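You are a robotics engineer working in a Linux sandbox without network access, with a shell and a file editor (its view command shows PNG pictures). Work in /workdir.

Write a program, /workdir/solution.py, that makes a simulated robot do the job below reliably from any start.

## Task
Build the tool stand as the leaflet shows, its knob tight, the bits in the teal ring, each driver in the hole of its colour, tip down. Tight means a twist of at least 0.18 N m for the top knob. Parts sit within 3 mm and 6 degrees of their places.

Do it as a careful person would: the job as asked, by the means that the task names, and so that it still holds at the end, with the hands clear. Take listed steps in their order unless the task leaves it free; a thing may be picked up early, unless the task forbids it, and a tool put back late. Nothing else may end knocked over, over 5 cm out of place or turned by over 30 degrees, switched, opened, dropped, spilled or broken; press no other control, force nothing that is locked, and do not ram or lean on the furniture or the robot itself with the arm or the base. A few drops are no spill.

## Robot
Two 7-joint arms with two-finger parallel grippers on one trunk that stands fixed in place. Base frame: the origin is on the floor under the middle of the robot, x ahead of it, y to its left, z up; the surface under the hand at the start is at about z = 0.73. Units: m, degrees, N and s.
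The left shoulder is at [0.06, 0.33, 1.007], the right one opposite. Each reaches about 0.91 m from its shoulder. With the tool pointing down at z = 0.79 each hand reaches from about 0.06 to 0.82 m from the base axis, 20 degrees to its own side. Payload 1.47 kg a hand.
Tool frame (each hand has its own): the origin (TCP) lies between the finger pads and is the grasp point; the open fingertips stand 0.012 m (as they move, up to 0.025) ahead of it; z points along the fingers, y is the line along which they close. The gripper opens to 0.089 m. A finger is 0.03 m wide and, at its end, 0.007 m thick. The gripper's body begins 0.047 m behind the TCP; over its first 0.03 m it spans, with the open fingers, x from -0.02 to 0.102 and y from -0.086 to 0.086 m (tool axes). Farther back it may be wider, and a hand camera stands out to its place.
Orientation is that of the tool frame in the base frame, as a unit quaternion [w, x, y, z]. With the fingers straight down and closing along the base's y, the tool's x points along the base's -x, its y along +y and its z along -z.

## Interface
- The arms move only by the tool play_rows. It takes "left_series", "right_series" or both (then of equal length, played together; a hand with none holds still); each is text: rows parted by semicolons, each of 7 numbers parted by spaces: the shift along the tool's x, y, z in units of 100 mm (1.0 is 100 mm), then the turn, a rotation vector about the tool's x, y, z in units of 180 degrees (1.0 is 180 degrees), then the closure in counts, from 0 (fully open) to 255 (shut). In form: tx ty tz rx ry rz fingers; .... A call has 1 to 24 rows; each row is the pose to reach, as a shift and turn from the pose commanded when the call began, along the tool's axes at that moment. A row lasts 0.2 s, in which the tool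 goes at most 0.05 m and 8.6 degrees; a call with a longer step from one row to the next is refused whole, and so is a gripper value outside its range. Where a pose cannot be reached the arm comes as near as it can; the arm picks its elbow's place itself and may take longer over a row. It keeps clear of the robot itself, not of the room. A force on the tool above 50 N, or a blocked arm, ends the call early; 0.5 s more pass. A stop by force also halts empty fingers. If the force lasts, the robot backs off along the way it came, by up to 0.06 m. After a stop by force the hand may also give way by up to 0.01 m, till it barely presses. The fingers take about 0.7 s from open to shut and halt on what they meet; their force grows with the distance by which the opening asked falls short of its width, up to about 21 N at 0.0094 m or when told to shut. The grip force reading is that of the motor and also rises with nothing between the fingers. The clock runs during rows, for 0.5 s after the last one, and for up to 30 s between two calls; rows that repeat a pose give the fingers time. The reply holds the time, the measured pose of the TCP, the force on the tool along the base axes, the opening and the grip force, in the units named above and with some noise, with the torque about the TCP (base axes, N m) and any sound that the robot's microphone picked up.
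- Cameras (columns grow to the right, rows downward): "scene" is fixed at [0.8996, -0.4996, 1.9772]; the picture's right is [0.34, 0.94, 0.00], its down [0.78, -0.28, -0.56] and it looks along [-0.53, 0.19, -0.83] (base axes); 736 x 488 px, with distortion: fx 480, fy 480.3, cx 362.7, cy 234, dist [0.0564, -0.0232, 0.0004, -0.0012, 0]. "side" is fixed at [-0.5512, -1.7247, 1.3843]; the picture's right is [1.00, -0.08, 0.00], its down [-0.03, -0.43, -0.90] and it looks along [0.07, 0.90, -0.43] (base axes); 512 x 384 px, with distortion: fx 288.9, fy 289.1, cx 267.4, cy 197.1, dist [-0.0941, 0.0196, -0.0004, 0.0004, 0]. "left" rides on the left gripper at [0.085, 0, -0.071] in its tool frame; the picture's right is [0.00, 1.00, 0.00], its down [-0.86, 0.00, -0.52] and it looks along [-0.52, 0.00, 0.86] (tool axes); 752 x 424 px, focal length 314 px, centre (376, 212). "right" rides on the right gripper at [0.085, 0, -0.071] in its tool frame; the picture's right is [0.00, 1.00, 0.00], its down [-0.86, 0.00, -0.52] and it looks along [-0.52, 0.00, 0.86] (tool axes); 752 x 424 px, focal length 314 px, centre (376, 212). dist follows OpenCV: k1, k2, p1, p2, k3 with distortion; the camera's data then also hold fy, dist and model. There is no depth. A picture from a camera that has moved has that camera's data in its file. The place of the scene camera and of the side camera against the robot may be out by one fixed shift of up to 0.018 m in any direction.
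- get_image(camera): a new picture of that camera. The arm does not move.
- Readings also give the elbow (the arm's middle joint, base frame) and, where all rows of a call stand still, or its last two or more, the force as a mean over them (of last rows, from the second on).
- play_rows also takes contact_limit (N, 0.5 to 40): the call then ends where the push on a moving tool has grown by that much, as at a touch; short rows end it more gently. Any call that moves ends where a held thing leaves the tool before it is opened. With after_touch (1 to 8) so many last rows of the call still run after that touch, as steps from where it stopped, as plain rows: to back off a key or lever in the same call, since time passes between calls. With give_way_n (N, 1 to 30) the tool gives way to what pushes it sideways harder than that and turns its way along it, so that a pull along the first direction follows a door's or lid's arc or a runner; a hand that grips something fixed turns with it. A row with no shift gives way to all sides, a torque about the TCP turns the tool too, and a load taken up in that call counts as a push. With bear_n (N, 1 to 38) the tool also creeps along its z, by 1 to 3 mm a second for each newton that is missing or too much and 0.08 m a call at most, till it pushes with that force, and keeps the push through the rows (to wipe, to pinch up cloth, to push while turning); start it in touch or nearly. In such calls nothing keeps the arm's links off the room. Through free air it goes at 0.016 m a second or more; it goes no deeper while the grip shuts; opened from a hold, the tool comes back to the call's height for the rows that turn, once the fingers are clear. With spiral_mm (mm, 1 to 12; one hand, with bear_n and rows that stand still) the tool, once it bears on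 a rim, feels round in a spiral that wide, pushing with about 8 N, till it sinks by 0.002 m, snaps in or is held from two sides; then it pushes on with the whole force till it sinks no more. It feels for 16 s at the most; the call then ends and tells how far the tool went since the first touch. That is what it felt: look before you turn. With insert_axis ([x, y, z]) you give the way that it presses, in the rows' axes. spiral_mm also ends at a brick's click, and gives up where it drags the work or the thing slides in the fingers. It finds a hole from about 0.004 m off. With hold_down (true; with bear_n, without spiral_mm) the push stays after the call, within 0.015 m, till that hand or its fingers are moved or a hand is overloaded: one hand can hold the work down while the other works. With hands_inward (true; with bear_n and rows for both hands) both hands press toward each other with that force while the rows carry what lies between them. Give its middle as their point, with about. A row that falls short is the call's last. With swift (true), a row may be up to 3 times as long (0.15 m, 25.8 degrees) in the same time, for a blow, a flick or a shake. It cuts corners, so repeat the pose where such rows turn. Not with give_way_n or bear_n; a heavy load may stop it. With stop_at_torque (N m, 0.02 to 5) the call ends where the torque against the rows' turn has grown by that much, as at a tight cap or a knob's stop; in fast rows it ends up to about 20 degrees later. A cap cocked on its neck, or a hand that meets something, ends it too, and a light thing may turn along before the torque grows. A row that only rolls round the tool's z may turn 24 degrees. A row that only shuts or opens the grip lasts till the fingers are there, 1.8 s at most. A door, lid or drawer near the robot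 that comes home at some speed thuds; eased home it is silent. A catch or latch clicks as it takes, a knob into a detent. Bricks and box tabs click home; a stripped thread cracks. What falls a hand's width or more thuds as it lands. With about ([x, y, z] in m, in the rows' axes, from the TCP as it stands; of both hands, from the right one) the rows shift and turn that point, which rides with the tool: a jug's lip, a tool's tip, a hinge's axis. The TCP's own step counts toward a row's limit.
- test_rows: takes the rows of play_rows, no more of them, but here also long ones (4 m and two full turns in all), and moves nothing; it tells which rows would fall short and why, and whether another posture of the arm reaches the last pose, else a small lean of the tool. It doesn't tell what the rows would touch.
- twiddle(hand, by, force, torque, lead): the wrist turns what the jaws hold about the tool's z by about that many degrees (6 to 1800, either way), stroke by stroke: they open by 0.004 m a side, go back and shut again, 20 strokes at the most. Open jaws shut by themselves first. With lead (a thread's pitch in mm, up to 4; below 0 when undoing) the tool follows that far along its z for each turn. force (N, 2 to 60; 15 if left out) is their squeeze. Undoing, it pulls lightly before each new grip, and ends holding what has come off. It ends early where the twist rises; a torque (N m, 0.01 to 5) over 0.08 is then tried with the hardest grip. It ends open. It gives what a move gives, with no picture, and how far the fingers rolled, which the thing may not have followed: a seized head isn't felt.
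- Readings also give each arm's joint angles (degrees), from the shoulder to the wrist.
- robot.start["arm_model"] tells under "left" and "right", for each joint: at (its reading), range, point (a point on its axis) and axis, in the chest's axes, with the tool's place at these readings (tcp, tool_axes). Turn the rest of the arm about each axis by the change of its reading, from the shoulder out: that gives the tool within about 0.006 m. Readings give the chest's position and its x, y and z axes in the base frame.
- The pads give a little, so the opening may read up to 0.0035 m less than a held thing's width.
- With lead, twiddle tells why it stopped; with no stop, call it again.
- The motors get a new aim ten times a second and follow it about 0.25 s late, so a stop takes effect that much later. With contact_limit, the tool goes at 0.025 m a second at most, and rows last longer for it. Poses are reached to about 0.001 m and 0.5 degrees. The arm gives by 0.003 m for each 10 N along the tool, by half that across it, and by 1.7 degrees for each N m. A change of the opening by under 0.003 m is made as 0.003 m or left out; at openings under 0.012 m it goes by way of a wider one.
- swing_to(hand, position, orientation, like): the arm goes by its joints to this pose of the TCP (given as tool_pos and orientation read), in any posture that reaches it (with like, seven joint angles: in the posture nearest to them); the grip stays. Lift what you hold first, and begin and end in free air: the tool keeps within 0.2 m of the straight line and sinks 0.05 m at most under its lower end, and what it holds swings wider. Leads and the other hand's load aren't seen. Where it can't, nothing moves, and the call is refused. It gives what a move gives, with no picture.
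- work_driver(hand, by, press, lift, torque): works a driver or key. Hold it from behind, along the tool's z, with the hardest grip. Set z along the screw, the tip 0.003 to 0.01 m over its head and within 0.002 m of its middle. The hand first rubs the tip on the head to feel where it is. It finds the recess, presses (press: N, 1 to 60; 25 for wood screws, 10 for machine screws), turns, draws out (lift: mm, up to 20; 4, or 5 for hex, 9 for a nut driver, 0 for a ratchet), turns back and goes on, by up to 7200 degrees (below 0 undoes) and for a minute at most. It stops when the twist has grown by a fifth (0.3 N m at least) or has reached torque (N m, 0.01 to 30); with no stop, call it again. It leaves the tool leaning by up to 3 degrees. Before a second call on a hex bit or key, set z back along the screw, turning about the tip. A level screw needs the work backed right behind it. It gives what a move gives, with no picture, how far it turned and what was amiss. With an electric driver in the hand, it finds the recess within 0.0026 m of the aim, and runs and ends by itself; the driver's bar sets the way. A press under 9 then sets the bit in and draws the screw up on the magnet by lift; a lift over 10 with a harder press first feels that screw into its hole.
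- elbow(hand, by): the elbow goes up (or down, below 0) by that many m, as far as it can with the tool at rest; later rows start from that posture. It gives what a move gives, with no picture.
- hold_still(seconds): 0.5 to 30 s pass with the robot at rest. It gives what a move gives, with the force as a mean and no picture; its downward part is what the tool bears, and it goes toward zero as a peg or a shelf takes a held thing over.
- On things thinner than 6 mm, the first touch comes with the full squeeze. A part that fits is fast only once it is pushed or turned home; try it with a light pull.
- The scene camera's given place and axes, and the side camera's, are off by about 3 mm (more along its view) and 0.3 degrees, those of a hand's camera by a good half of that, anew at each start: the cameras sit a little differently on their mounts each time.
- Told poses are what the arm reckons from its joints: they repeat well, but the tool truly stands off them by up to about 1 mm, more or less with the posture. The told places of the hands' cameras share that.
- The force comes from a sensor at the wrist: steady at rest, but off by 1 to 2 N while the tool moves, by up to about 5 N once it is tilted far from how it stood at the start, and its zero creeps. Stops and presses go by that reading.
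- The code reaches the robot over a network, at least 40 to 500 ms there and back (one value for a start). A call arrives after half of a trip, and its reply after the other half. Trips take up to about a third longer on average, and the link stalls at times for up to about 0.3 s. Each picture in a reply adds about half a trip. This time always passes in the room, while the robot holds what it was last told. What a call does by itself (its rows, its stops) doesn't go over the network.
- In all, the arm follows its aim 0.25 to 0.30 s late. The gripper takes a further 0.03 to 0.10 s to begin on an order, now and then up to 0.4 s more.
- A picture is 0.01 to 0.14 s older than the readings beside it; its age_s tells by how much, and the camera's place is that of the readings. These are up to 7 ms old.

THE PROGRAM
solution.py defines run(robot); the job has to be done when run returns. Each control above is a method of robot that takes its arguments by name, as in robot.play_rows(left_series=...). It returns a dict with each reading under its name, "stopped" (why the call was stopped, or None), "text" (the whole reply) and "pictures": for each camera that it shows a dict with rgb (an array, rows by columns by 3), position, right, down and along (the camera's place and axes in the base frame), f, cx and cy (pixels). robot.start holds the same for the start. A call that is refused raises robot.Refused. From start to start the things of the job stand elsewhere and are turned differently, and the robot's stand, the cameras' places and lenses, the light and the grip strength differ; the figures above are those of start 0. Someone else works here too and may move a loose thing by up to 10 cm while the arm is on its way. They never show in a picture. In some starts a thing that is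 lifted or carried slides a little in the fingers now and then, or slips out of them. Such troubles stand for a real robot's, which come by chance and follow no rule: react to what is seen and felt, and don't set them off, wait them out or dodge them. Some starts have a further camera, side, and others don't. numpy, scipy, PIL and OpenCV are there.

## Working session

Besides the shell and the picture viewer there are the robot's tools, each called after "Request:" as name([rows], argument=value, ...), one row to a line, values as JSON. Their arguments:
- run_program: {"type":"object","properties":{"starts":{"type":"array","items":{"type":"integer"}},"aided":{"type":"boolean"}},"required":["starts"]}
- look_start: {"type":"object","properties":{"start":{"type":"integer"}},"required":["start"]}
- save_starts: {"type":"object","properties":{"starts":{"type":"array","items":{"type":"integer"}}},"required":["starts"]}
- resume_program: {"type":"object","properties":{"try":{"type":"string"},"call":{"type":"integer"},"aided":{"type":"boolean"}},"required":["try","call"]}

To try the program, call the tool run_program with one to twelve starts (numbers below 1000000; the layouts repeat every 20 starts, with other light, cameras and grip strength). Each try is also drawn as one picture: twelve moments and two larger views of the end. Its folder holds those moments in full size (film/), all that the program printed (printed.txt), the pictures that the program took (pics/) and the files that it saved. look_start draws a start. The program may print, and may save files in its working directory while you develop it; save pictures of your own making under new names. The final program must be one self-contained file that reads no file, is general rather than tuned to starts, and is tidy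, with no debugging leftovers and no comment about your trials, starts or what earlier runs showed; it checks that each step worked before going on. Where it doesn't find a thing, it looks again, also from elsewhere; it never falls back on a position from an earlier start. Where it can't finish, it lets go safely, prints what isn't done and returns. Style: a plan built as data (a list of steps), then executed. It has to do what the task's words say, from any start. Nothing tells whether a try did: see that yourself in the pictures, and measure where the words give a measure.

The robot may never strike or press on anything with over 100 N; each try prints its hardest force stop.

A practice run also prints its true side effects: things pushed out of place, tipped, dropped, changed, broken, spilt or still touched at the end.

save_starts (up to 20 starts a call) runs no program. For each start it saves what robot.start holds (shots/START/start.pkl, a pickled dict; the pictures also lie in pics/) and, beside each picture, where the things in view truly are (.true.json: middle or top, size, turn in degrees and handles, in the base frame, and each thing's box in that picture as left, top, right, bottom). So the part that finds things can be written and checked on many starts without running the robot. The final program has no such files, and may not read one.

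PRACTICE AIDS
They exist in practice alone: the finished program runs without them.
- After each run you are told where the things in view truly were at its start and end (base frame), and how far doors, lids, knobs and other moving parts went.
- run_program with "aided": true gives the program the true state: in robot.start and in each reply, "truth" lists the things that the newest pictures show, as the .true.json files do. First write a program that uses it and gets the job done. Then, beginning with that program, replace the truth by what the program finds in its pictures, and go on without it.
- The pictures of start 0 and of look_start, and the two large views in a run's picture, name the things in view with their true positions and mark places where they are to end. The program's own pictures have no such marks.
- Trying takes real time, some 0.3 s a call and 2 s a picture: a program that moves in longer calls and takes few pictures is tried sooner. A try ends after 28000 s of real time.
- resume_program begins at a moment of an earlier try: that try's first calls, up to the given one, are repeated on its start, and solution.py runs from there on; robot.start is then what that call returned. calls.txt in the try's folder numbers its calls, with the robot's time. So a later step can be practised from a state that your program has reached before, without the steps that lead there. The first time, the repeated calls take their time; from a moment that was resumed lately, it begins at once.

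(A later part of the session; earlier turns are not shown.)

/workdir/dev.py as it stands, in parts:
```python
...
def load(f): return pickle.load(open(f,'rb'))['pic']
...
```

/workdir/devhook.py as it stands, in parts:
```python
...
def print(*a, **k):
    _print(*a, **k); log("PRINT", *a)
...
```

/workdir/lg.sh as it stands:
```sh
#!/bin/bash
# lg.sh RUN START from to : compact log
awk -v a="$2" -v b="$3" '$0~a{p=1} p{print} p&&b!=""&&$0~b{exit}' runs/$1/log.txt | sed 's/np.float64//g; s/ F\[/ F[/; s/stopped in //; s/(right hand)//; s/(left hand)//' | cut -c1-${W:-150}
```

```bash
cd /workdir && cat src/b_parts.py
```

```text
# ---------------------------------------------------------------- the hand

DOWN = turn(Y, 180)
CAMERA_MOUNT = shift(0.0851, 0, -0.0705) @ turn(Y, -31.14) @ turn(Z, 90)
PIXEL_ORIGIN = -0.5
FULL_OPENING = 0.0888


def tool_at(place, heading=0.0, tilt=0.0):
    return shift(*place) @ turn(Z, heading) @ turn(Y, tilt) @ DOWN


def heading_of(tool):
    """How far a tool is turned about the vertical; at 0 its camera is on the robot's side."""
    return np.degrees(np.arctan2(-tool[0, 1], tool[1, 1]))


def slant_of(tool):
    """How far a tool is from pointing straight down."""
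    return 180 - lean_of(tool)


def fingertip(opening):
    """How far the fingertips stand ahead of the TCP; they swing on links 55 mm long."""
    return np.sqrt(0.055 ** 2 - (opening / 2 - 0.010) ** 2) - 0.03


def finger_boxes(opening):
    """Pads, ribs and links as x0, x1, y0, y1, z0, z1 in mm along the tool's axes."""
    gap, tip = opening / 2 / MM, fingertip(opening) / MM
    boxes = [(-15.5, 15.5, gap, gap + 7, tip - 40, tip), (-8, 8, gap, gap + 14, tip - 40, tip - 10.5),
             (-19, 19, gap + 2, gap + 22, tip - 62, tip - 36.5), (-12, 12, gap + 2, 0.71 * gap + 55, tip - 92, tip - 53.5)]
    return boxes + [(x0, x1, -y1, -y0, z0, z1) for x0, x1, y0, y1, z0, z1 in boxes]


def finger_shape(opening):
    """The fingers as they block the view, a little oversize."""
    shape = Shape()
    for x0, x1, y0, y1, z0, z1 in finger_boxes(opening):
        shape.block(rectangle(x0 - 2, x1 + 2, y0 - 1, y1 + 1), z0, z1)
    return shape


def open_finger_outline():
    shape = Shape()
    for side in (-1, 1):
        inner, outer = side * 44.4, side * 51.05
        shape.line((-14.7, inner, -17), (-14.7, inner, 10), spacing=1.5)
        shape.line((-14, inner, 11.15), (14, inner, 11.15), spacing=1.5)
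        shape.line((15.9, outer, 1), (15.9, outer, 11), spacing=1)
        shape.line((15.9, side * 46.4, 9.7), (15.9, outer, 9.7), spacing=1)
    return shape


def hand_boxes(opening):
    """The fingers, the gripper's body, the box on its side, the wrist, the camera and its bracket."""
    return finger_boxes(opening) + [(-24, 28, -53, 53, -80, -46), (-56, -30, -17, 17, -117, -78), (-37, 38, -50, 50, -200, -80),
                                    (73, 103, -15, 15, -97, -60), (103, 111, -15, 15, -88, -68), (36, 85, -7, 7, -125, -85)]


@lru_cache
def hand_points(opening):
    """Points all over the hand, in the tool's frame."""
    points = []
    for box in hand_boxes(opening):
        spacing = 5 if box[5] > 0 else 8 if box[5] > -40 else 11
        axes = [np.linspace(a, b, 1 + int(np.ceil((b - a) / spacing))) for a, b in zip(box[::2], box[1::2])]
        lattice = np.stack(np.meshgrid(*axes), -1).reshape(-1, 3)
        points.append(lattice[np.any((lattice == box[::2]) | (lattice == box[1::2]), 1)])
    return np.concatenate(points) * MM


def distance_from_hand(opening, points):
    """How near these points of the tool's frame come to the hand."""
    boxes = np.array(hand_boxes(opening))[:, None] * MM
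    outside = np.maximum(np.maximum(boxes[..., ::2] - points, points - boxes[..., 1::2]), 0)
    return np.linalg.norm(outside, axis=-1).min()


# ---------------------------------------------------------------- the kit (mm)

KEYWAY = [(-6.05, -10.1), (6.05, -6.0), (6.05, 6.0), (-6.05, 10.1)]
POST = [(-5.85, -9.8), (5.85, -5.9), (5.85, 5.9), (-5.85, 9.8)]
BASE_TOP, STUD_TOP = 17.5, 127.5
DRIVER_HOLES = polar(53, np.arange(0, 360, 45))
BIT_HOLES = polar(31, np.arange(0, 360, 60))
RACK_BITS = [(0, 25 * (k - 2.5)) for k in range(6)]
RACK_DRIVERS = [(x, 36 * (k - 1.5)) for x in (79, 115) for k in range(4)]
RACK_FLOOR, BIT_SEAT, DRIVER_SEAT = 4, 4, -53.6
KNOB_THREAD, KNOB_PITCH, KNOB_TORQUE = 5.9, 1.0, 0.26
LEAFLET_SLOPE = 60


def base_shape():
    shape = Shape().rod(58, 0, 14).circle(58, 0).circle(58, 14.3).circle(55, BASE_TOP).rod(55, 14, BASE_TOP)
    shape.prism(POST, BASE_TOP, 106.7).rod(3.7, 116, STUD_TOP).circle(3.1, STUD_TOP)
    return shape.block(0.75 * np.array(POST), 106.7, 116).patch(35, BASE_TOP)


def rack_shape():
    shape = Shape().prism(rectangle(61, 133, -72, 72), RACK_FLOOR, 52).prism(rectangle(-13, 13, -72, 72), 0, 11.8)
    shape.block(rectangle(-13, 133, -72, 72), 0, RACK_FLOOR)
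    for y in (-72, 72):
        shape.line((13, y, RACK_FLOOR), (61, y, RACK_FLOOR))
    for place in RACK_BITS:
        shape.circle(3.3, 11.8, place).mark(3.3, 11.8, place)
    for place in RACK_DRIVERS:
        shape.mark(6, 52, place)
    for y in (-54, 54):
        shape.mark(3, RACK_FLOOR, (37, y))
    return shape.patch(18, RACK_FLOOR, (37, 0))


def leaflet_shape():
    """The lowest row of the leaflet's pictures; x runs up the sheet."""
    shape = Shape().loop(rectangle(10, 98, -200, 0), 0, spacing=8).loop(rectangle(10, 98, 0, 200), 0, spacing=8)
    for radius in (7.5, 20.5, 34):
        shape.circle(radius, 0, (50, -101))
    return shape.patch(12, 0, (50, -101))


def disc_shape(radius, thickness, height):
    shape = Shape().rod(radius, 0, thickness - 0.5).circle(radius, 0).circle(radius, thickness)
    return shape.cylinder(15.5, thickness, height).patch(0.65 * radius, thickness)


def well_disc_shape():
    shape = disc_shape(64, 8.8, 27.8).begin_turning().loop(KEYWAY, 27.8, sign=1, spacing=1.5)
    for place in DRIVER_HOLES:
        shape.circle(3.0, 8.4, place, sign=1).mark(3.2, 8.8, place)
    return shape


def colour_disc_shape():
    shape = disc_shape(63.5, 6, 21.8).begin_turning().loop(KEYWAY, 21.8, sign=1, spacing=1.5)
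    for place in DRIVER_HOLES:
        shape.circle(9.8, 6, place).circle(6.4, 6, place).mark(9.8, 6, place)
    return shape


def bit_ring_shape():
    shape = disc_shape(38.95, 10, 21.8).begin_turning().loop(KEYWAY, 21.8, sign=1, spacing=1.5)
    for place in BIT_HOLES:
        shape.circle(2.35, 9.8, place, sign=1).mark(2.8, 10, place)
    return shape


def spacer_shape():
    return Shape().cylinder(15.9, 0, 29.8).circle(11.4, 29.8, sign=1).patch(13.7, 29.8)


def knob_shape():
    return Shape().cylinder(15, 0, 2.6).rod(8, 2.6, 9.6).cylinder(12.8, 9.6, 21.6).patch(7, 21.6).patch(11, 12)


def bit_shape():
    return Shape().cylinder(2.15, 0, 18).rod(1.4, 18, 25).rod(1.0, 25, 28)


def driver_shape():
    shape = Shape().rod(1.35, 3, 25).rod(2.6, 26.5, 29).rod(3.6, 30.5, 33).rod(4.4, 37, 111).cylinder(5.9, 111, 122)
    return shape.patch(4.4, 85)


@dataclass(frozen=True)
class Grip:
    """A way to hold a part where it is this wide: the point of its axis at this height lies between the pads, this far
    off their middle and this deep behind their tips. The tool is tilted against the axis, rolled and leant by so many
    degrees, and the fingers come with so much spare opening."""
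    width: float
    height: float
    tilt: float = 0
    offset: float = 0
    depth: float = 0
    cost: float = 0
    roll: float = 0
    lean: float = 0
    spare: float = 0

    def grasp(self, about):
        """The tool's pose in the part's frame, when it is turned so far about the part's axis."""
        on_axis = tool_at((0, 0, self.height * MM), about, self.tilt) @ turn(Z, self.roll) @ turn(Y, self.lean)
        return on_axis @ shift(-self.offset * MM, 0, self.depth * MM - fingertip(self.width * MM))

    @property
    def gape(self):
        return min(self.release + (0 if self.width < 15 or self.spare else 0.01), FULL_OPENING)

    @property
    def release(self):
        return min((self.width + self.spare + 8) * MM, FULL_OPENING)

    def hand(self, opening):
        """Points all over the hand, both shut on the part and at this opening."""
        return np.r_[hand_points(self.width * MM), hand_points(opening)]


def from_above(width, reach, tilts=(0, -15), offsets=(0,)):
    """Grips in which the fingers come down over a part's top, their lowest corner to this height."""
    return [Grip(width, reach + (15.5 + np.sign(tilt) * offset) * abs(np.sin(np.radians(tilt))), tilt, offset,
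                 cost=abs(tilt) / 10 + (offset / 9) ** 2) for tilt in tilts for offset in offsets]


def from_aside(width, heights, depths, leans):
    """Grips across a lying rod, square on with the pads' tips or aslant with their lower corner."""
    return [Grip(width, height, side * (90 + lean), -side * np.sign(lean) * (15.5 - depth), depth, abs(lean) / 10 + 4 / depth)
            for height in heights for depth in depths for lean in leans for side in (-1, 1)]


def aslant(width, height, tilts):
    """Grips in which a stout part can be turned over by a right angle between two touches of the table."""
    return [Grip(width, height, side * tilt, offset, 4, 1) for tilt in tilts for side in (-1, 1) for offset in (-4, 0, 4)]


def by_the_ends(length):
    """Grips with a pad on either end of a short rod."""
    return [Grip(length, length / 2, 90, offset, depth, 6 / depth, 90, spare=4)
            for offset, depth in ((0, 1.5), (13, 1.5), (-13, 1.5), (14.2, 1.1), (-14.2, 1.1))]


def askew(width, length):
    """Grips that meet a short lying rod at an angle and may turn it as they shut."""
    pinches = [(0, offset, 1.5) for offset in (0, -7, 7, -10, 10, -12.5, 12.5, -14, 14)]
    pinches += [(side * lean, -side * 14.1, 1.4) for lean in (12, 25, 40, 55) for side in (-1, 1)]
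    return [Grip(width, length / 2, 90, offset, depth, abs(lean) / 15 + (offset / 6) ** 2 + spare / 8, roll, lean, spare)
            for roll in range(-168, 180, 12) for spare in [round(length * abs(np.sin(np.radians(roll))))] if spare
            for lean, offset, depth in pinches]


@dataclass(frozen=True, eq=False)
class Kind:
    """A kind of part. Its frame has the origin in the middle of its foot and z along its axis.

    It is put in place with one of its grips, the tool at most slant degrees off its axis; odd grips only pick it up,
    and crude grips only get it out of a tight spot.
    leans are the angles at which it stays on a table. A rod is found by the stout stretch of its axis.
    """
    shape: Shape
    colour: tuple
    height: float
    radius: float
    grips: list = ()
    odd_grips: list = ()
    leans: tuple = (0, 180)
    keyed: bool = False
    slant: float = 35
    stout: tuple = None
    crude_grips: list = ()

    @property
    def is_rod(self):
        return self.stout is not None


ANY_WAY = (0, 90, -90, 180)
BASE = Kind(base_shape(), (0.1, 0.12, -0.85), STUD_TOP, 58)
RACK = Kind(rack_shape(), (0.09, 0.15, -0.7), 52, 100)
LEAFLET = Kind(leaflet_shape(), (-0.65, 0.26, -0.3), 0, 200)
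WELL_DISC = Kind(well_disc_shape(), (0.09, 0.13, -0.8), 28, 64, from_above(32, 11, [-27]), from_above(32, 11), keyed=True)
COLOUR_DISC = Kind(colour_disc_shape(), (0.1, 0.11, 0.14), 22, 64, from_above(32, 8.5), keyed=True)
BIT_RING = Kind(bit_ring_shape(), (-0.65, 0.26, 0.0), 22, 39, from_above(32, 12),
                [Grip(77.5, 8, 180), Grip(77.5, 4, 160, 0, 2), Grip(77.5, 4, -160, 0, 2)], keyed=True)
SPACER = Kind(spacer_shape(), (0.1, 0.06, 0.4), 30, 16, from_above(32, 16), aslant(32, 22, (30, 40, 50, 60)), ANY_WAY)
KNOB = Kind(knob_shape(), (0.4, -1.0, -0.1), 22, 15, from_above(26, 6.5, [0]),
            aslant(26, 18, (30, 38, 52, 60)) + aslant(30, 3, (120, 130, 140, 150)), ANY_WAY, slant=8)
BIT = Kind(bit_shape(), None, 28, 2.3, from_above(4.5, 11, [0], (-5, 5, -9, 9, -13, 13)),
           from_aside(4.5, (-8, 9, 26), (1.5, 3), [0]) + from_aside(4.5, (4, 14), (1.1, 2.5), (-45, -25, 25, 45))
           + from_above(4.5, 3, (0, -20, 20), (-13, 13)) + by_the_ends(28), (90, -90, 0), stout=(0, 25),
           crude_grips=askew(4.5, 28))
DRIVER = Kind(driver_shape(), None, 122, 5.2, from_above(11.5, 101.5, (0, -15, 15, -30)),
              from_aside(9, (54, 66, 78, 92), (3.5, 7), [0]) + from_aside(9, (46, 60, 74, 88), (2.5, 6), (-40, -20, 20, 40))
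              + from_aside(11.5, [120], (3.5, 7), [0]) + from_aside(11.5, [116], (2.5, 6), (-40, -20, 20, 40))
              + from_above(11.5, 101.5, (30, -45, 45)), (90, -90), stout=(30, 111))

PALETTE = {"red": (1.3, 0.1, -1.3), "orange": (0.75, -0.8, -0.5), "yellow": (0.25, -1.3, -0.1),
           "green": (-0.85, -0.55, -0.2), "blue": (-0.42, 0.77, -0.8), "purple": (0.68, 0.9, -1.2),
           "white": (0.08, 0.07, 0.1), "black": (0.1, 0.05, -1.2)}
```

```bash
cd /workdir && W=190 ./lg.sh 029_start60 "found 11.4" "== put bit 4" | grep -v "state s" | head -70
```

```text
found 11.4 (array([ 513.22, -128.18,  732.1 ]), array([-0.42, -0.91,  0.  ]))
option 39.2 False left 180 Grip(width=4.5, height=-8, tilt=90, offset=(0.0), depth=1.5, cost=2.6666666666666665, roll=0, lean=0, spare=0) [ 0. -0. 12.]
   #264 t733 play24 r [0.3409, -0.3714, 1.0035] o0.0889 F[-0.7, -1.7, -0.4] J[9, -39, -9, 144, -12, 76, -77] 
   #265 t735 play7 r [0.3005, -0.4202, 1.0399] o0.0889 F[-0.7, -0.9, -0.8] J[17, -51, -25, 141, -19, 87, -123] 
   #266 t737 swin1 r [0.2999, -0.4204, 1.0396] o0.0889 F[-0.6, -1.0, -0.5] J[-10, -45, -7, 142, -5, 83, -140] 
   #268 t744 play23 l [0.5224, -0.1069, 0.7743] o0.0123 F[-1.4, -0.3, 0.4] J[24, 49, 26, 83, -24, 54, -58] 
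   #269 t748 play11 l [0.5227, -0.1089, 0.7569] o0.0123 F[-1.9, -0.3, 0.9] J[25, 51, 26, 82, -25, 53, -58] row 11 : CONTACT
   #270 t749 play2 l [0.5228, -0.1089, 0.7568] o0.0038 F[-1.5, -0.4, 0.3] J[25, 51, 26, 82, -25, 53, -58] 
gripped 0.0038 [-1.5 -0.4  0.3]
back out [0. 0. 4.]
   #271 t752 play3 l [0.5211, -0.1086, 0.7764] o0.0038 F[-1.6, -0.4, 0.3] J[24, 49, 26, 83, -24, 54, -58] 
meeting -1.1 [-0.   -0.71 -0.71] [ 0.    0.71 -0.71] 0.0 Grip(width=4.5, height=(11.0), tilt=0, offset=-5, depth=0, cost=0.308641975308642, roll=0, lean=0, spare=0)
   #273 t756 play11 l [0.3694, -0.0002, 0.959] o0.0038 F[-1.5, -0.4, 0.3] J[-23, -25, 52, 143, 79, 59, -109] 
   #275 t763 play24 r [0.36, -0.1715, 1.0401] o0.0123 F[-0.4, -0.3, -2.9] J[-55, -27, 49, 123, 44, 105, 40] 
   #276 t765 play6 r [0.3702, -0.1214, 1.04] o0.0123 F[-0.5, 0.6, -1.7] J[-51, -46, 43, 140, 70, 99, 64] 
   #277 t767 play2 r [0.3712, -0.0765, 0.9933] o0.0123 F[-0.8, 0.5, -1.4] J[-49, -48, 52, 144, 79, 92, 65] 
   #278 t770 play12 r [0.3713, -0.0525, 0.9684] o0.0123 F[-0.3, 0.7, -1.7] J[-48, -48, 58, 145, 84, 88, 65] 
   #279 t772 play2 r [0.3705, -0.0517, 0.9687] o0.0038 F[-3.7, 0.7, -0.8] J[-48, -48, 58, 145, 84, 88, 64] 
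gripped 0.0038 [-3.7  0.7 -0.8]
   #280 t773 play2 l [0.3697, 0.0004, 0.9595] o0.0129 F[-1.5, -0.2, 0.3] J[-23, -26, 52, 143, 79, 58, -109] 
   #281 t775 play4 l [0.3692, 0.0105, 0.9695] o0.0129 F[-1.5, -0.3, 0.2] J[-22, -28, 49, 144, 77, 61, -108] 
   #282 t777 play3 l [0.3688, 0.0674, 1.0269] o0.0129 F[-1.2, -0.2, 0.4] J[-24, -36, 36, 142, 68, 76, -106] 
   #283 t780 play14 l [0.3007, 0.4203, 1.0407] o0.0129 F[-1.4, -0.3, 0.4] J[-34, -45, 9, 141, 6, 84, -153] 
   #285 t786 play22 r [0.606, 0.0401, 0.8845] o0.0038 F[-0.7, -1.0, -0.7] J[-114, -56, 122, 67, 46, 78, -46] 
   #286 pic right TRUE-held(tool) [-2.9  1.8 -3.8] tilt 0 mine 0 dyaw -43
  fit ['base'] [-0.  -1.   0.7  0.   0.   0.1] 0.79 498
  fit ['teal ring'] [-0.1 -0.1 -0.   0.   0.   0.3] 0.73 118
   #287 t791 play19 r [0.6051, 0.0415, 0.8696] o0.0038 F[-0.4, -1.2, -0.1] J[-114, -57, 123, 68, 46, 77, -47] row 14 : CONTACT
lower True [0.33 0.86 2.86] [-0.4 -1.2 -0.1] [ 0.18 -0.06  0.  ]
   #288 t793 play10 r [0.6047, 0.0416, 0.8696] o0.0038 F[-0.9, -1.4, 0.3] J[-114, -57, 123, 68, 46, 77, -47] row 6 : CONTACT
lower on [-0.02  0.84  2.87] [-0.9 -1.4  0.3] [ 0.19 -0.09  0.01]
   #289 t795 play10 r [0.605, 0.0417, 0.8696] o0.0038 F[-0.6, -1.1, 0.3] J[-114, -57, 123, 68, 47, 77, -48] row 6 : CONTACT
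lower on [0.28 0.94 2.87] [-0.6 -1.1  0.3] [ 0.17 -0.09  0.01]
   #290 t796 play2 r [0.605, 0.0416, 0.8696] o0.0129 F[-0.6, -1.3, -0.2] J[-114, -57, 123, 68, 47, 77, -48]  heard: thud
   #291 t798 play5 r [0.6049, 0.0405, 0.9142] o0.0129 F[-0.7, -1.3, -0.5] J[-115, -55, 121, 64, 45, 82, -46] 
== put bit 5 in the teal ring
option 5.2 True right 290 Grip(width=4.5, height=(11.0), tilt=0, offset=-9, depth=0, cost=1.0, roll=0, lean=0, spare=0) [ 0.03  0.01 24.  ]
   #292 t806 play21 r [0.3016, -0.4211, 1.0396] o0.0129 F[-0.5, -1.2, -0.7] J[-40, -46, 13, 141, 10, 84, -157] 
   #293 t808 swin1 r [0.3002, -0.42, 1.0401] o0.0129 F[-0.7, -1.3, -0.4] J[-10, -46, -7, 142, -5, 83, -139] 
   #296 t813 play17 r [0.5426, -0.1465, 0.7991] o0.0129 F[-0.5, -1.5, -0.7] J[7, 23, 15, 117, -8, 41, -84] 
   #297 pic right 
  fit ['rack'] [-0.   0.2  0.  -0.   0.  -0. ] 0.88 243
   #298 t816 play9 r [0.5432, -0.1494, 0.7675] o0.0129 F[-0.7, -1.3, -0.9] J[7, 27, 14, 118, -10, 36, -82] 
   #299 t818 play2 r [0.5434, -0.1494, 0.7677] o0.0038 F[-0.6, -1.4, -0.6] J[7, 27, 14, 118, -10, 36, -82] 
gripped 0.0038 [-0.6 -1.4 -0.6]
   #300 t819 play3 r [0.5433, -0.1488, 0.7878] o0.0038 F[-0.6, -1.4, -0.8] J[7, 24, 14, 118, -9, 39, -83] 
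   #302 t824 play16 r [0.6283, 0.0096, 0.885] o0.0038 F[-0.6, -1.5, 0.2] J[31, 43, -1, 68, 1, 68, 30] 
   #303 pic right TRUE-held(tool) [ 2.3  0.8 -1.2] tilt 0 mine 0 dyaw 70
  fit ['base'] [-0.2  0.5 -0.3  0.   0.  -0.2] 0.78 488
  fit ['teal ring'] [-0.2  0.1 -0.1  0.   0.   0.1] 0.85 102
   #304 t830 play20 r [0.6264, 0.0109, 0.8652] o0.0038 F[-0.2, -1.3, 0.0] J[32, 44, -1, 70, 1, 66, 31] row 19 : CONTACT
lower True [-0.15  0.28 -0.97] [-0.2 -1.3  0. ] [ 0.2  -0.05  0.  ]
   #305 t831 play2 r [0.6264, 0.0109, 0.8652] o0.0129 F[-0.8, -1.3, -0.5] J[32, 44, -1, 70, 1, 66, 31] 
   #306 t833 play5 r [0.6258, 0.0106, 0.9099] o0.0129 F[-0.9, -1.1, -0.9] J[32, 42, -1, 66, 1, 72, 31] 
== put bit 4 in the teal ring
```

```bash
cd /workdir && for d in runs/02[0-9]_start*; do awk -v d=${d#runs/} '/^==/{step=$0} /^lower/{l=$0} /^spiral/{if (step ~ /bit /) {print d, substr(step,8,6), "|", substr(l,1,34), "|", substr(prev,index(prev,"]  ")>0?index(prev,"J["):1)}} {prev=$0}' $d/log.txt; done | sed 's/J\[[^]]*\]//; s/  */ /g' | cut -c1-260 | tail -40
```

```text
023_start1 bit 4 | lower on [0.69 0.35 4.94] [-0.9 -0 | #218 t562 play2 l [0.4635, 0.1503, 0.8665] o0.004 F[0.3, -0.2, 1.4] stopped in row 2 (left hand): it sank and bears again, or is held from two sides the left tool went since the first touch: [-0.0061, 0.0
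023_start17 bit 3 | lower on [0.27 0.77 3.92] [-0.8 0 | the right tool went since the first touch: [-0.0052, -0.0111, -0.0021]
023_start2 bit 6 | lower on [ 0.75 -0.18 4.32] [-0.1 | #173 t484 play2 r [0.5594, -0.0003, 0.8668] o0.0045 F[-0.1, -0.1, 0.1] stopped in row 2 (right hand): it sank and bears again, or is held from two sides the right tool went since the first touch: [-0.0006,
023_start3 bit 1 | lower on [-0.19 0.07 4.63] [0.2 | #236 t649 play2 r [0.5196, -0.0251, 0.8668] o0.004 F[0.2, 0.1, 0.1] stopped in row 2 (right hand): it sank and bears again, or is held from two sides the right tool went since the first touch: [-0.0008, -0.0
023_start4 bit 6 | lower on [0.4 0.03 4.55] [-0.3 -0 | the right tool went since the first touch: [-0.001, -0.0037, -0.003]
023_start5 bit 5 | lower on [-0.23 0.52 3.59] [-0.5 | the right tool went since the first touch: [0.0002, -0.0033, -0.0022]
023_start6 bit 1 | lower on [-0.04 0.25 4.13] [-1.2 | #323 t854 play2 r [0.468, -0.0256, 0.8662] o0.004 F[0.3, 2.2, -0.8] stopped in row 2 (right hand): it sank and bears again, or is held from two sides the right tool went since the first touch: [-0.0011, -0.
026_start9 bit 1 | lower on [0.9 0.01 4.67] [-0.1 -0 | #230 t537 play2 r [0.4202, -0.076, 0.8663] o0.004 F[-0.2, 0.3, 1.4] stopped in row 2 (right hand): it sank and bears again, or is held from two sides the right tool went since the first touch: [-0.0005, -0
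028_start43 bit 3 | lower on [-0.27 -0.17 7.27] [-0.6 | the left tool went since the first touch: [-0.0047, -0.0072, -0.0024]
028_start43 bit 1 | lower on [0.52 0.14 5.03] [0.1 0.5 | #517 t1231 play2 r [0.5133, -0.0281, 0.8652] o0.0041 F[0.3, 0.7, 2.1] stopped in row 2 (right hand): it sank and bears again, or is held from two sides the right tool went since the first touch: [-0.0008
028_start44 bit 4 | lower on [1.01 0.27 4. ] [-0.9 -0 | the left tool went since the first touch: [-0.0033, 0.0046, -0.0021]
028_start44 bit 1 | lower on [0.2 0.73 4.82] [ 0.2 -0 | #996 t2631 play2 r [0.5194, -0.0741, 0.8653] o0.0043 F[0.2, -0.7, 1.1] stopped in row 2 (right hand): it sank and bears again, or is held from two sides the right tool went since the first touch: [-0.001,
028_start47 bit 3 | lower on [-0.43 0.64 5.46] [-1.5 | #768 t2088 play2 r [0.6137, -0.0764, 0.8662] o0.0042 F[-1.3, 0.3, 1.3] stopped in row 2 (right hand): it sank and bears again, or is held from two sides the right tool went since the first touch: [-0.0009,
028_start51 bit 3 | lower on [0.15 0.24 7.53] [-0.2 -0 | #613 t1530 play2 r [0.4583, 0.0792, 0.8667] o0.0039 F[0.0, -0.8, 1.7] stopped in row 2 (right hand): it sank and bears again, or is held from two sides the right tool went since the first touch: [0.0006,
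028_start51 bit 2 | lower on [ 0.32 -0.41 6.73] [-0.8 | #687 t1729 play2 l [0.3971, 0.1098, 0.8672] o0.0039 F[-0.5, 0.0, 2.1] stopped in row 2 (left hand): it sank and bears again, or is held from two sides the left tool went since the first touch: [-0.0008, 0awk: fatal: cannot open file `runs/027_start41/log.txt' for reading: No such file or directory
awk: fatal: cannot open file `runs/027_start42/log.txt' for reading: No such file or directory
awk: fatal: cannot open file `runs/027_start43/log.txt' for reading: No such file or directory
awk: fatal: cannot open file `runs/027_start44/log.txt' for reading: No such file or directory
awk: fatal: cannot open file `runs/027_start47/log.txt' for reading: No such file or directory
awk: fatal: cannot open file `runs/027_start51/log.txt' for reading: No such file or directory
```

```bash
cd /workdir && for d in runs/02[3689]_start*; do awk -v d=${d#runs/} '/^==/{step=$0; odd=0} /^meeting|^found/{odd=1} /pic .*TRUE-held/{h=$0; sub(/.*tool\) /,"",h)} /^lower True|^lower False/{if (step ~ /bit /) {f=$0; sub(/\].*/,"]",f); s=d" "substr(step,8,6)" odd="odd" held "h" | "f}} /^lower on/{lo=$0; sub(/\].*/,"]",lo)} /since the first touch/{if (step ~ /bit /){t=$0; sub(/.*touch:/,"",t); sp=" SPIRAL "t; if ($0 ~ /it sank/) sp=sp" sank"}} /^spiral/{if (step ~ /bit / && sp !~ /sank/) {x=pp; sub(/.*J\[[^]]*\]/,"",x); sp=sp" "x}} /o0.01[23]/{if (s!="") {if (odd || sp!="") print s, lo, sp, ($0 ~ /thud/ ? "THUD":""); s=""; sp=""; lo=""}} {pp=prev; prev=$0}' $d/log.txt; done | sed 's/  */ /g; s/ dyaw [-0-9]*//; s/lower //g' | cut -c1-230
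```

```text
023_start1 bit 4 odd=0 held [ 1.7 0.1 -0.6] tilt 0 mine 0 | True [0.69 0.35 4.94] on [0.69 0.35 4.94] SPIRAL [-0.0061, 0.0011, -0.0054] sank 
023_start17 bit 3 odd=0 held [0.9 1.4 1.2] tilt 2 mine 0 | True [0.07 0.87 3.72] on [0.27 0.77 3.92] SPIRAL [-0.0052, -0.0111, -0.0021] on [0.27 0.77 3.92] [-0.8 0.7 0.6] [-0.06 -0.04 0. ] 
023_start2 bit 6 odd=0 held [ 1.4 -0.5 -0.3] tilt 1 mine 0 | True [ 0.75 -0.18 4.32] on [ 0.75 -0.18 4.32] SPIRAL [-0.0006, 0.0003, -0.0051] sank 
023_start3 bit 1 odd=0 held [14.6 25.9 17.3] tilt 0 mine 0 | True [-0.19 0.07 4.63] on [-0.19 0.07 4.63] SPIRAL [-0.0008, -0.0004, -0.0054] sank 
023_start4 bit 6 odd=0 held [ 1.3 -0.6 0.6] tilt 0 mine 0 | True [0.2 0.33 4.75] on [0.4 0.03 4.55] SPIRAL [-0.001, -0.0037, -0.003] on [0.4 0.03 4.55] [-0.3 -0.5 -0.2] [ 0.01 -0.04 -0.01] 
023_start5 bit 5 odd=0 held [ 1. 0. -0.6] tilt 0 mine 0 | True [0.17 0.12 4.09] on [-0.23 0.52 3.59] SPIRAL [0.0002, -0.0033, -0.0022] on [-0.23 0.52 3.59] [-0.5 -0.1 0.2] [-0.03 0.06 0. ] 
023_start6 bit 3 odd=1 held [-1.1 -1.1 -0.4] tilt 1 mine 1 | True [-0.07 -1.32 -1.14] 
023_start6 bit 1 odd=0 held [14.3 27.5 17.6] tilt 0 mine 0 | True [0.06 0.25 4.13] on [-0.04 0.25 4.13] SPIRAL [-0.0011, -0.0013, -0.0051] sank 
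026_start11 bit 2 odd=1 held [-1.1 -0.8 -0.1] tilt 1 mine 0 TRUE [0.409, 0.109, 0.863] tilt 1 | True [0.29 0.13 6.6 ] on [-0.31 0.33 0.4 ] 
026_start13 bit 6 odd=1 held [ 0.5 -0.7 0.2] tilt 1 mine 0 | True [ 0.3 -0.14 0.28] 
026_start7 bit 3 odd=1 held [1.2 1. 1.8] tilt 1 mine 0 TRUE [0.568, -0.166, 0.732] tilt 90 TRUE [0.608, -0.068, 0.861] tilt 1 | True [0.17 0.62 1.93] on [0.1 0.67 1.94] 
026_start9 bit 1 odd=0 held [15.9 26.5 18.8] tilt 0 mine 0 | True [ 0.73 -0.21 4.59] on [0.9 0.01 4.67] SPIRAL [-0.0005, -0.0001, -0.0059] sank 
028_start41 bit 6 odd=1 held [ 1.4 -0.7 0.4] tilt 1 mine 0 | True [ 0.59 -0.19 1.13] on [-0.44 -0.27 0.3 ] 
028_start41 bit 4 odd=1 held [ 0.3 -0. -0.3] tilt 1 mine 0 | True [-0.15 -0.87 5.63] on [-0.1 -0.52 -0.03] 
028_start41 bit 3 odd=1 held [-0.8 -0.2 0.5] tilt 3 mine 0 | True [ 0.58 -1.83 1.56] on [ 0.71 -1.92 1.55] 
028_start41 bit 2 odd=1 held [ 17.8 -27.6 16.9] tilt 10 mine 0 | True [ 0.35 -0.16 2.07] on [ 0.43 -0.22 1.97] 
028_start41 bit 1 odd=1 held [-1.7 30.3 18.3] tilt 0 mine 0 | True [ 0.19 0.18 -0.46] 
028_start42 bit 6 odd=1 held [ 0. 0.7 -0.6] tilt 0 mine 0 | True [-0.08 0.43 -0.2 ] on [-0.26 -0.8 10.71] 
028_start42 bit 5 odd=1 held [-1.5 -1.4 -0.2] tilt 0 mine 0 | True [-0. -0.52 -0.37] 
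028_start42 bit 3 odd=1 held [-0.3 -0.5 -0.5] tilt 4 mine 0 | True [ 0.76 -0.39 -0.02] 
028_start42 bit 2 odd=1 held [-0.6 -0.4 -0.5] tilt 1 mine 0 | True [-0.76 -0.28 0.04] 
028_start42 bit 1 odd=1 held [16.9 27.8 17. ] tilt 0 mine 0 | True [ 0.03 -0.28 4.51] on [-0.2 -0.31 -0.41] 
028_start43 bit 6 odd=1 held [ 1.5 -0.3 -2.2] tilt 0 mine 0 | True [ 0.37 0.73 -0.75] on [ 0.19 0.32 66.15] 
028_start43 bit 5 odd=1 held [ 1. 0.8 -0.5] tilt 1 mine 0 | True [0.58 0.3 1.11] 
028_start43 bit 3 odd=1 held [-2.4 0.4 0.1] tilt 0 mine 0 | True [-0.29 -0.09 7.25] on [-0.27 -0.17 7.27] SPIRAL [-0.0047, -0.0072, -0.0024] on [-0.27 -0.17 7.27] [-0.6 -0.1 0.4] [ 0.01 -0.09 0.04] 
028_start43 bit 1 odd=0 held [15.4 27.1 15.7] tilt 12 mine 0 | True [0.39 0.19 4.94] on [0.52 0.14 5.03] SPIRAL [-0.0008, -0.0007, -0.0054] sank 
028_start44 bit 6 odd=1 held [ 2.6 -0.5 -0.4] tilt 1 mine 0 | True [-0.02 0.32 0.32] on [0.26 0.13 8.69] 
028_start44 bit 5 odd=1 held [-0.3 1.2 -2.6] tilt 1 mine 0 | True [-0.5 0.2 -0.87] 
028_start44 bit 4 odd=1 held [-0.6 -0.7 3.9] tilt 180 mine 0 | True [ 1.27 -0.31 4.01] on [-1.59 3.94 1.96] SPIRAL [-0.0033, 0.0046, -0.0021] on [1.01 0.27 4. ] [-0.9 -0.9 0.6] [ 0.15 -0.13 -0.02] 
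028_start44 bit 1 odd=1 held [17. 26. 16.1] tilt 0 mine 0 | True [0.29 0.76 4.93] on [0.2 0.73 4.82] SPIRAL [-0.001, -0.0008, -0.0051] sank 
028_start47 bit 6 odd=1 held [ 1.3 0.1 -1.1] tilt 0 mine 0 | True [ 0.3 0.16 -0.35] on [ 0.16 -0.05 0.63] 
028_start47 bit 5 odd=1 held [-0.1 -0.1 -0.1] tilt 0 mine 0 | True [ 0.09 -0.1 -0.27] 
028_start47 bit 4 odd=1 held [-0. 0.5 -1.1] tilt 0 mine 0 | True [ 0.02 0.29 -0.59] 
028_start47 bit 3 odd=1 held [-1. 0.2 0.4] tilt 1 mine 0 | True [-0.31 0.56 5.59] on [-0.43 0.64 5.46] SPIRAL [-0.0009, 0.0001, -0.0055] sank 
028_start47 bit 2 odd=1 held [-16.3 28.7 18.2] tilt 0 mine 0 | True [ 0.19 0.03 -0.09] 
028_start47 bit 1 odd=1 held [13.5 26. 16.9] tilt 0 mine 0 | True [ 0.54 0.22 -2.19] 
028_start51 bit 6 odd=1 held [-0.4 -0.9 -1.1] tilt 2 mine 0 | True [ 0.27 0.6 -0.12] on [-0.24 0.74 0.12] 
028_start51 bit 5 odd=1 held [-0.6 0.5 0.7] tilt 0 mine 0 | True [0.59 0.15 1.31] 
028_start51 bit 4 odd=1 held [ 0.5 -0.4 -1.1] tilt 0 mine 0 | True [ 0.07 0.02 -1.22] 
028_start51 bit 3 odd=1 held [ 0.1 -0.2 -0.3] tilt 1 mine 0 | True [-0.1 -0.05 7.52] on [0.15 0.24 7.53] SPIRAL [0.0006, -0.0028, -0.007] sank 
028_start51 bit 2 odd=1 held [-0.3 0.7 -0.1] tilt 0 mine 0 | True [ 0.25 -0.05 6.7 ] on [ 0.32 -0.41 6.73] SPIRAL [-0.0008, 0.0009, -0.0066] sank 
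028_start51 bit 1 odd=1 held [ 9.9 28. 17.5] tilt 0 mine 0 | True [0.24 0.1 0.18] 
029_start60 bit 6 odd=1 held [-2.9 1.8 -3.8] tilt 0 mine 0 | True [0.33 0.86 2.86] on [0.28 0.94 2.87] THUD
029_start60 bit 6 odd=1 held [-1.6 -0.5 -1.7] tilt 0 mine 0 TRUE [0.585, 0.051, 0.814] tilt 90 yaw 115.0 TRUE [0.604, 0.036, 0.864] tilt 0 yaw 168.0 | True [ 0.53 0.29 -0.4 ] 
029_start61 bit 1 odd=1 held [-5. 30.2 16.7] tilt 0 mine 0 | True [ 0.41 0.36 -0.49] 
029_start64 bit 6 odd=1 held [-1. 0.2 0.6] tilt 0 mine 0 | True [ 0.67 -0.09 3.33] on [ 0.45 -0.2 -1.35] 
```

```bash
cd /workdir && cat > v/fin.py <<'E'
import pickle,glob,sys,numpy as np
for d in sorted(glob.glob('/workdir/runs/'+sys.argv[1]+'*')):
    ps=sorted(glob.glob(d+'/p[0-9]*.pkl'),key=lambda f:int(f.split('/p')[-1][:-4]))
    if not ps: continue
    seen={}
    for f in ps[-25:]:
        e=pickle.load(open(f,'rb'))
        for t in e['truth'] or []:
            c=np.array(t['centre'])
            k=next((k for k in seen if k[0]==t['name'] and np.linalg.norm(np.array(k[1])-c)<0.008),None)
            if k: del seen[k]
            seen[(t['name'],tuple(c))]=t
    post=e['world']['base'][0][:3,3]
    def near(t): return np.linalg.norm(np.array(t['centre'])[:2]-post[:2])<0.07
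    print(d.split('/')[-1],'bits',[(t['tilt'],round(t['centre'][2]*1000)) for t in seen.values() if 'spare' in t['name'] and near(t) and t['centre'][2]<0.853],'drv',[t['tilt'] for t in seen.values() if 'driver' in t['name'] and near(t) and t['centre'][2]<0.82])
E
python3 v/fin.py 029; python3 v/fin.py 028; python3 v/fin.py 026;  python3 v/fin.py 023; python3 - <<'E'
import pickle,glob
f=sorted(glob.glob('/workdir/runs/029_start65/p*.pkl'))[-1]
for t in pickle.load(open(f,'rb'))['truth']: print(t)
E
```

```text
029_start60 bits [(90, 814), (0, 846), (0, 846), (0, 846)] drv [0, 1, 2, 1, 1, 1, 1, 0]
029_start61 bits [(0, 846), (0, 846), (0, 846), (0, 846), (0, 846), (0, 846)] drv [1, 1, 1, 1, 1, 2, 1, 2]
029_start62 bits [(0, 846), (0, 846), (0, 846), (0, 846), (0, 846)] drv [2, 1, 2, 1, 2, 2, 1, 1]
029_start63 bits [(0, 846), (0, 846), (0, 846), (0, 846), (0, 846)] drv [1, 1, 1, 2, 1, 1, 2, 1]
029_start64 bits [(0, 846), (0, 846), (0, 846), (0, 846), (0, 846), (0, 846)] drv [2, 1, 2, 1, 1, 1, 1, 1]
029_start65 bits [(0, 846), (0, 846), (0, 846), (0, 846), (0, 846)] drv [2, 1, 1, 2, 2, 1, 1, 1]
028_start41 bits [(0, 846), (0, 846), (12, 846), (10, 846), (0, 846)] drv []
028_start42 bits [(0, 846), (0, 846), (0, 846), (0, 846), (0, 846)] drv []
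028_start43 bits [(0, 846), (0, 846), (0, 846), (0, 846), (12, 846)] drv []
028_start44 bits [(0, 846), (0, 846), (0, 846), (178, 846), (0, 846)] drv []
028_start47 bits [(0, 846), (0, 846), (0, 846), (0, 846), (0, 846)] drv []
028_start51 bits [(0, 846), (0, 846), (0, 846), (0, 846), (0, 846)] drv []
026_start11 bits [(0, 846), (0, 846), (0, 846), (0, 846)] drv [2, 2, 2, 1, 2, 1, 1, 1]
026_start13 bits [(0, 846), (0, 846), (0, 846), (0, 846), (0, 846)] drv [2, 2, 2, 1, 1, 1, 1, 2]
026_start14 bits [(0, 846), (0, 846), (0, 846), (0, 846)] drv [2, 1, 1, 2, 1, 2, 1, 1]
026_start16 bits [(0, 846), (0, 846), (0, 846), (0, 846)] drv [1, 1, 0, 2, 1, 0, 1, 1]
026_start7 bits [(0, 846), (0, 846), (0, 846), (0, 846), (0, 846)] drv [2, 1, 1, 1, 2, 0, 1, 1]
026_start9 bits [(0, 846), (0, 846), (0, 846), (0, 846), (0, 846)] drv [2, 1, 1, 1, 1, 2, 1, 2]
023_start0 bits [(0, 846), (0, 846), (0, 846), (0, 846), (0, 846), (0, 846)] drv [2, 2, 1, 2, 2, 1, 0, 1]
023_start1 bits [(0, 846), (0, 846), (0, 846), (0, 846), (0, 846), (0, 846)] drv [1, 2, 1, 2, 1, 1, 1, 1]
023_start11 bits [] drv []
023_start13 bits [(0, 846), (0, 846), (0, 846), (0, 846), (0, 846)] drv [2, 1, 1, 1, 2, 2, 2, 1]
023_start14 bits [] drv []
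023_start16 bits [(0, 846), (0, 846), (0, 846), (0, 846)] drv [2, 2, 2, 2, 1, 1, 2, 2]
023_start17 bits [(0, 846), (0, 846), (0, 846), (0, 846), (0, 846)] drv [1, 2, 1, 2, 2, 3, 1, 1]
023_start2 bits [(0, 846), (0, 846), (0, 846), (0, 846)] drv [3, 3, 1, 1, 1, 1, 2, 1]
023_start3 bits [(0, 846), (0, 846), (0, 846), (0, 846), (0, 846)] drv [1, 1, 1, 2, 1, 1, 1, 1]
023_start4 bits [(0, 846), (12, 846), (0, 846), (0, 846)] drv [2, 0, 2, 2, 1, 1, 2, 1]
023_start5 bits [(0, 846), (0, 846), (0, 846), (0, 846), (0, 846)] drv [2, 2, 2, 1, 1, 2, 1, 0]
023_start6 bits [(0, 846), (0, 846), (0, 846), (0, 846), (0, 846)] drv [1, 2, 1, 1, 2, 1, 2, 1]
{'name': 'well disc', 'centre': [0.54, -0.09, 0.762], 'size': [0.128, 0.128, 0.028], 'yaw': -91.0, 'tilt': 0, 'foot_top_z': [0.748, 0.776]}
{'name': 'spacer tube', 'centre': [0.539, -0.089, 0.791], 'size': [0.032, 0.032, 0.03], 'yaw': -106.0, 'tilt': 0, 'foot_top_z': [0.776, 0.806]}
{'name': 'colour disc', 'centre': [0.54, -0.09, 0.817], 'size': [0.128, 0.128, 0.022], 'yaw': -91.0, 'tilt': 0, 'foot_top_z': [0.806, 0.828]}
{'name': 'bit ring', 'centre': [0.54, -0.09, 0.839], 'size': [0.078, 0.078, 0.022], 'yaw': -90.0, 'tilt': 0, 'foot_top_z': [0.828, 0.85]}
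{'name': 'precision driver', 'centre': [0.488, -0.089, 0.813], 'size': [0.012, 0.012, 0.122], 'yaw': -50.0, 'tilt': 2, 'foot_top_z': [0.752, 0.874]}
{'name': 'precision driver', 'centre': [0.501, -0.127, 0.813], 'size': [0.012, 0.012, 0.122], 'yaw': -51.0, 'tilt': 1, 'foot_top_z': [0.752, 0.874]}
{'name': 'precision driver', 'centre': [0.54, -0.144, 0.813], 'size': [0.012, 0.012, 0.122], 'yaw': -101.0, 'tilt': 1, 'foot_top_z': [0.752, 0.874]}
{'name': 'precision driver', 'centre': [0.576, -0.128, 0.813], 'size': [0.012, 0.012, 0.122], 'yaw': -102.0, 'tilt': 2, 'foot_top_z': [0.752, 0.874]}
{'name': 'precision driver', 'centre': [0.592, -0.092, 0.813], 'size': [0.012, 0.012, 0.122], 'yaw': -50.0, 'tilt': 2, 'foot_top_z': [0.752, 0.874]}
{'name': 'precision driver', 'centre': [0.579, -0.053, 0.813], 'size': [0.012, 0.012, 0.122], 'yaw': -40.0, 'tilt': 1, 'foot_top_z': [0.752, 0.874]}
{'name': 'precision driver', 'centre': [0.541, -0.038, 0.813], 'size': [0.012, 0.012, 0.122], 'yaw': -91.0, 'tilt': 1, 'foot_top_z': [0.752, 0.874]}
{'name': 'precision driver', 'centre': [0.504, -0.052, 0.813], 'size': [0.012, 0.012, 0.122], 'yaw': -80.0, 'tilt': 1, 'foot_top_z': [0.752, 0.874]}
{'name': 'spare bit', 'centre': [0.555, -0.064, 0.846], 'size': [0.004, 0.004, 0.028], 'yaw': -140.0, 'tilt': 0, 'foot_top_z': [0.832, 0.86]}
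{'name': 'spare bit', 'centre': [0.571, -0.091, 0.846], 'size': [0.004, 0.004, 0.028], 'yaw': 159.0, 'tilt': 0, 'foot_top_z': [0.832, 0.86]}
{'name': 'spare bit', 'centre': [0.525, -0.063, 0.846], 'size': [0.004, 0.004, 0.028], 'yaw': -80.0, 'tilt': 0, 'foot_top_z': [0.832, 0.86]}
{'name': 'spare bit', 'centre': [0.556, -0.117, 0.846], 'size': [0.004, 0.004, 0.028], 'yaw': 100.0, 'tilt': 0, 'foot_top_z': [0.832, 0.86]}
```

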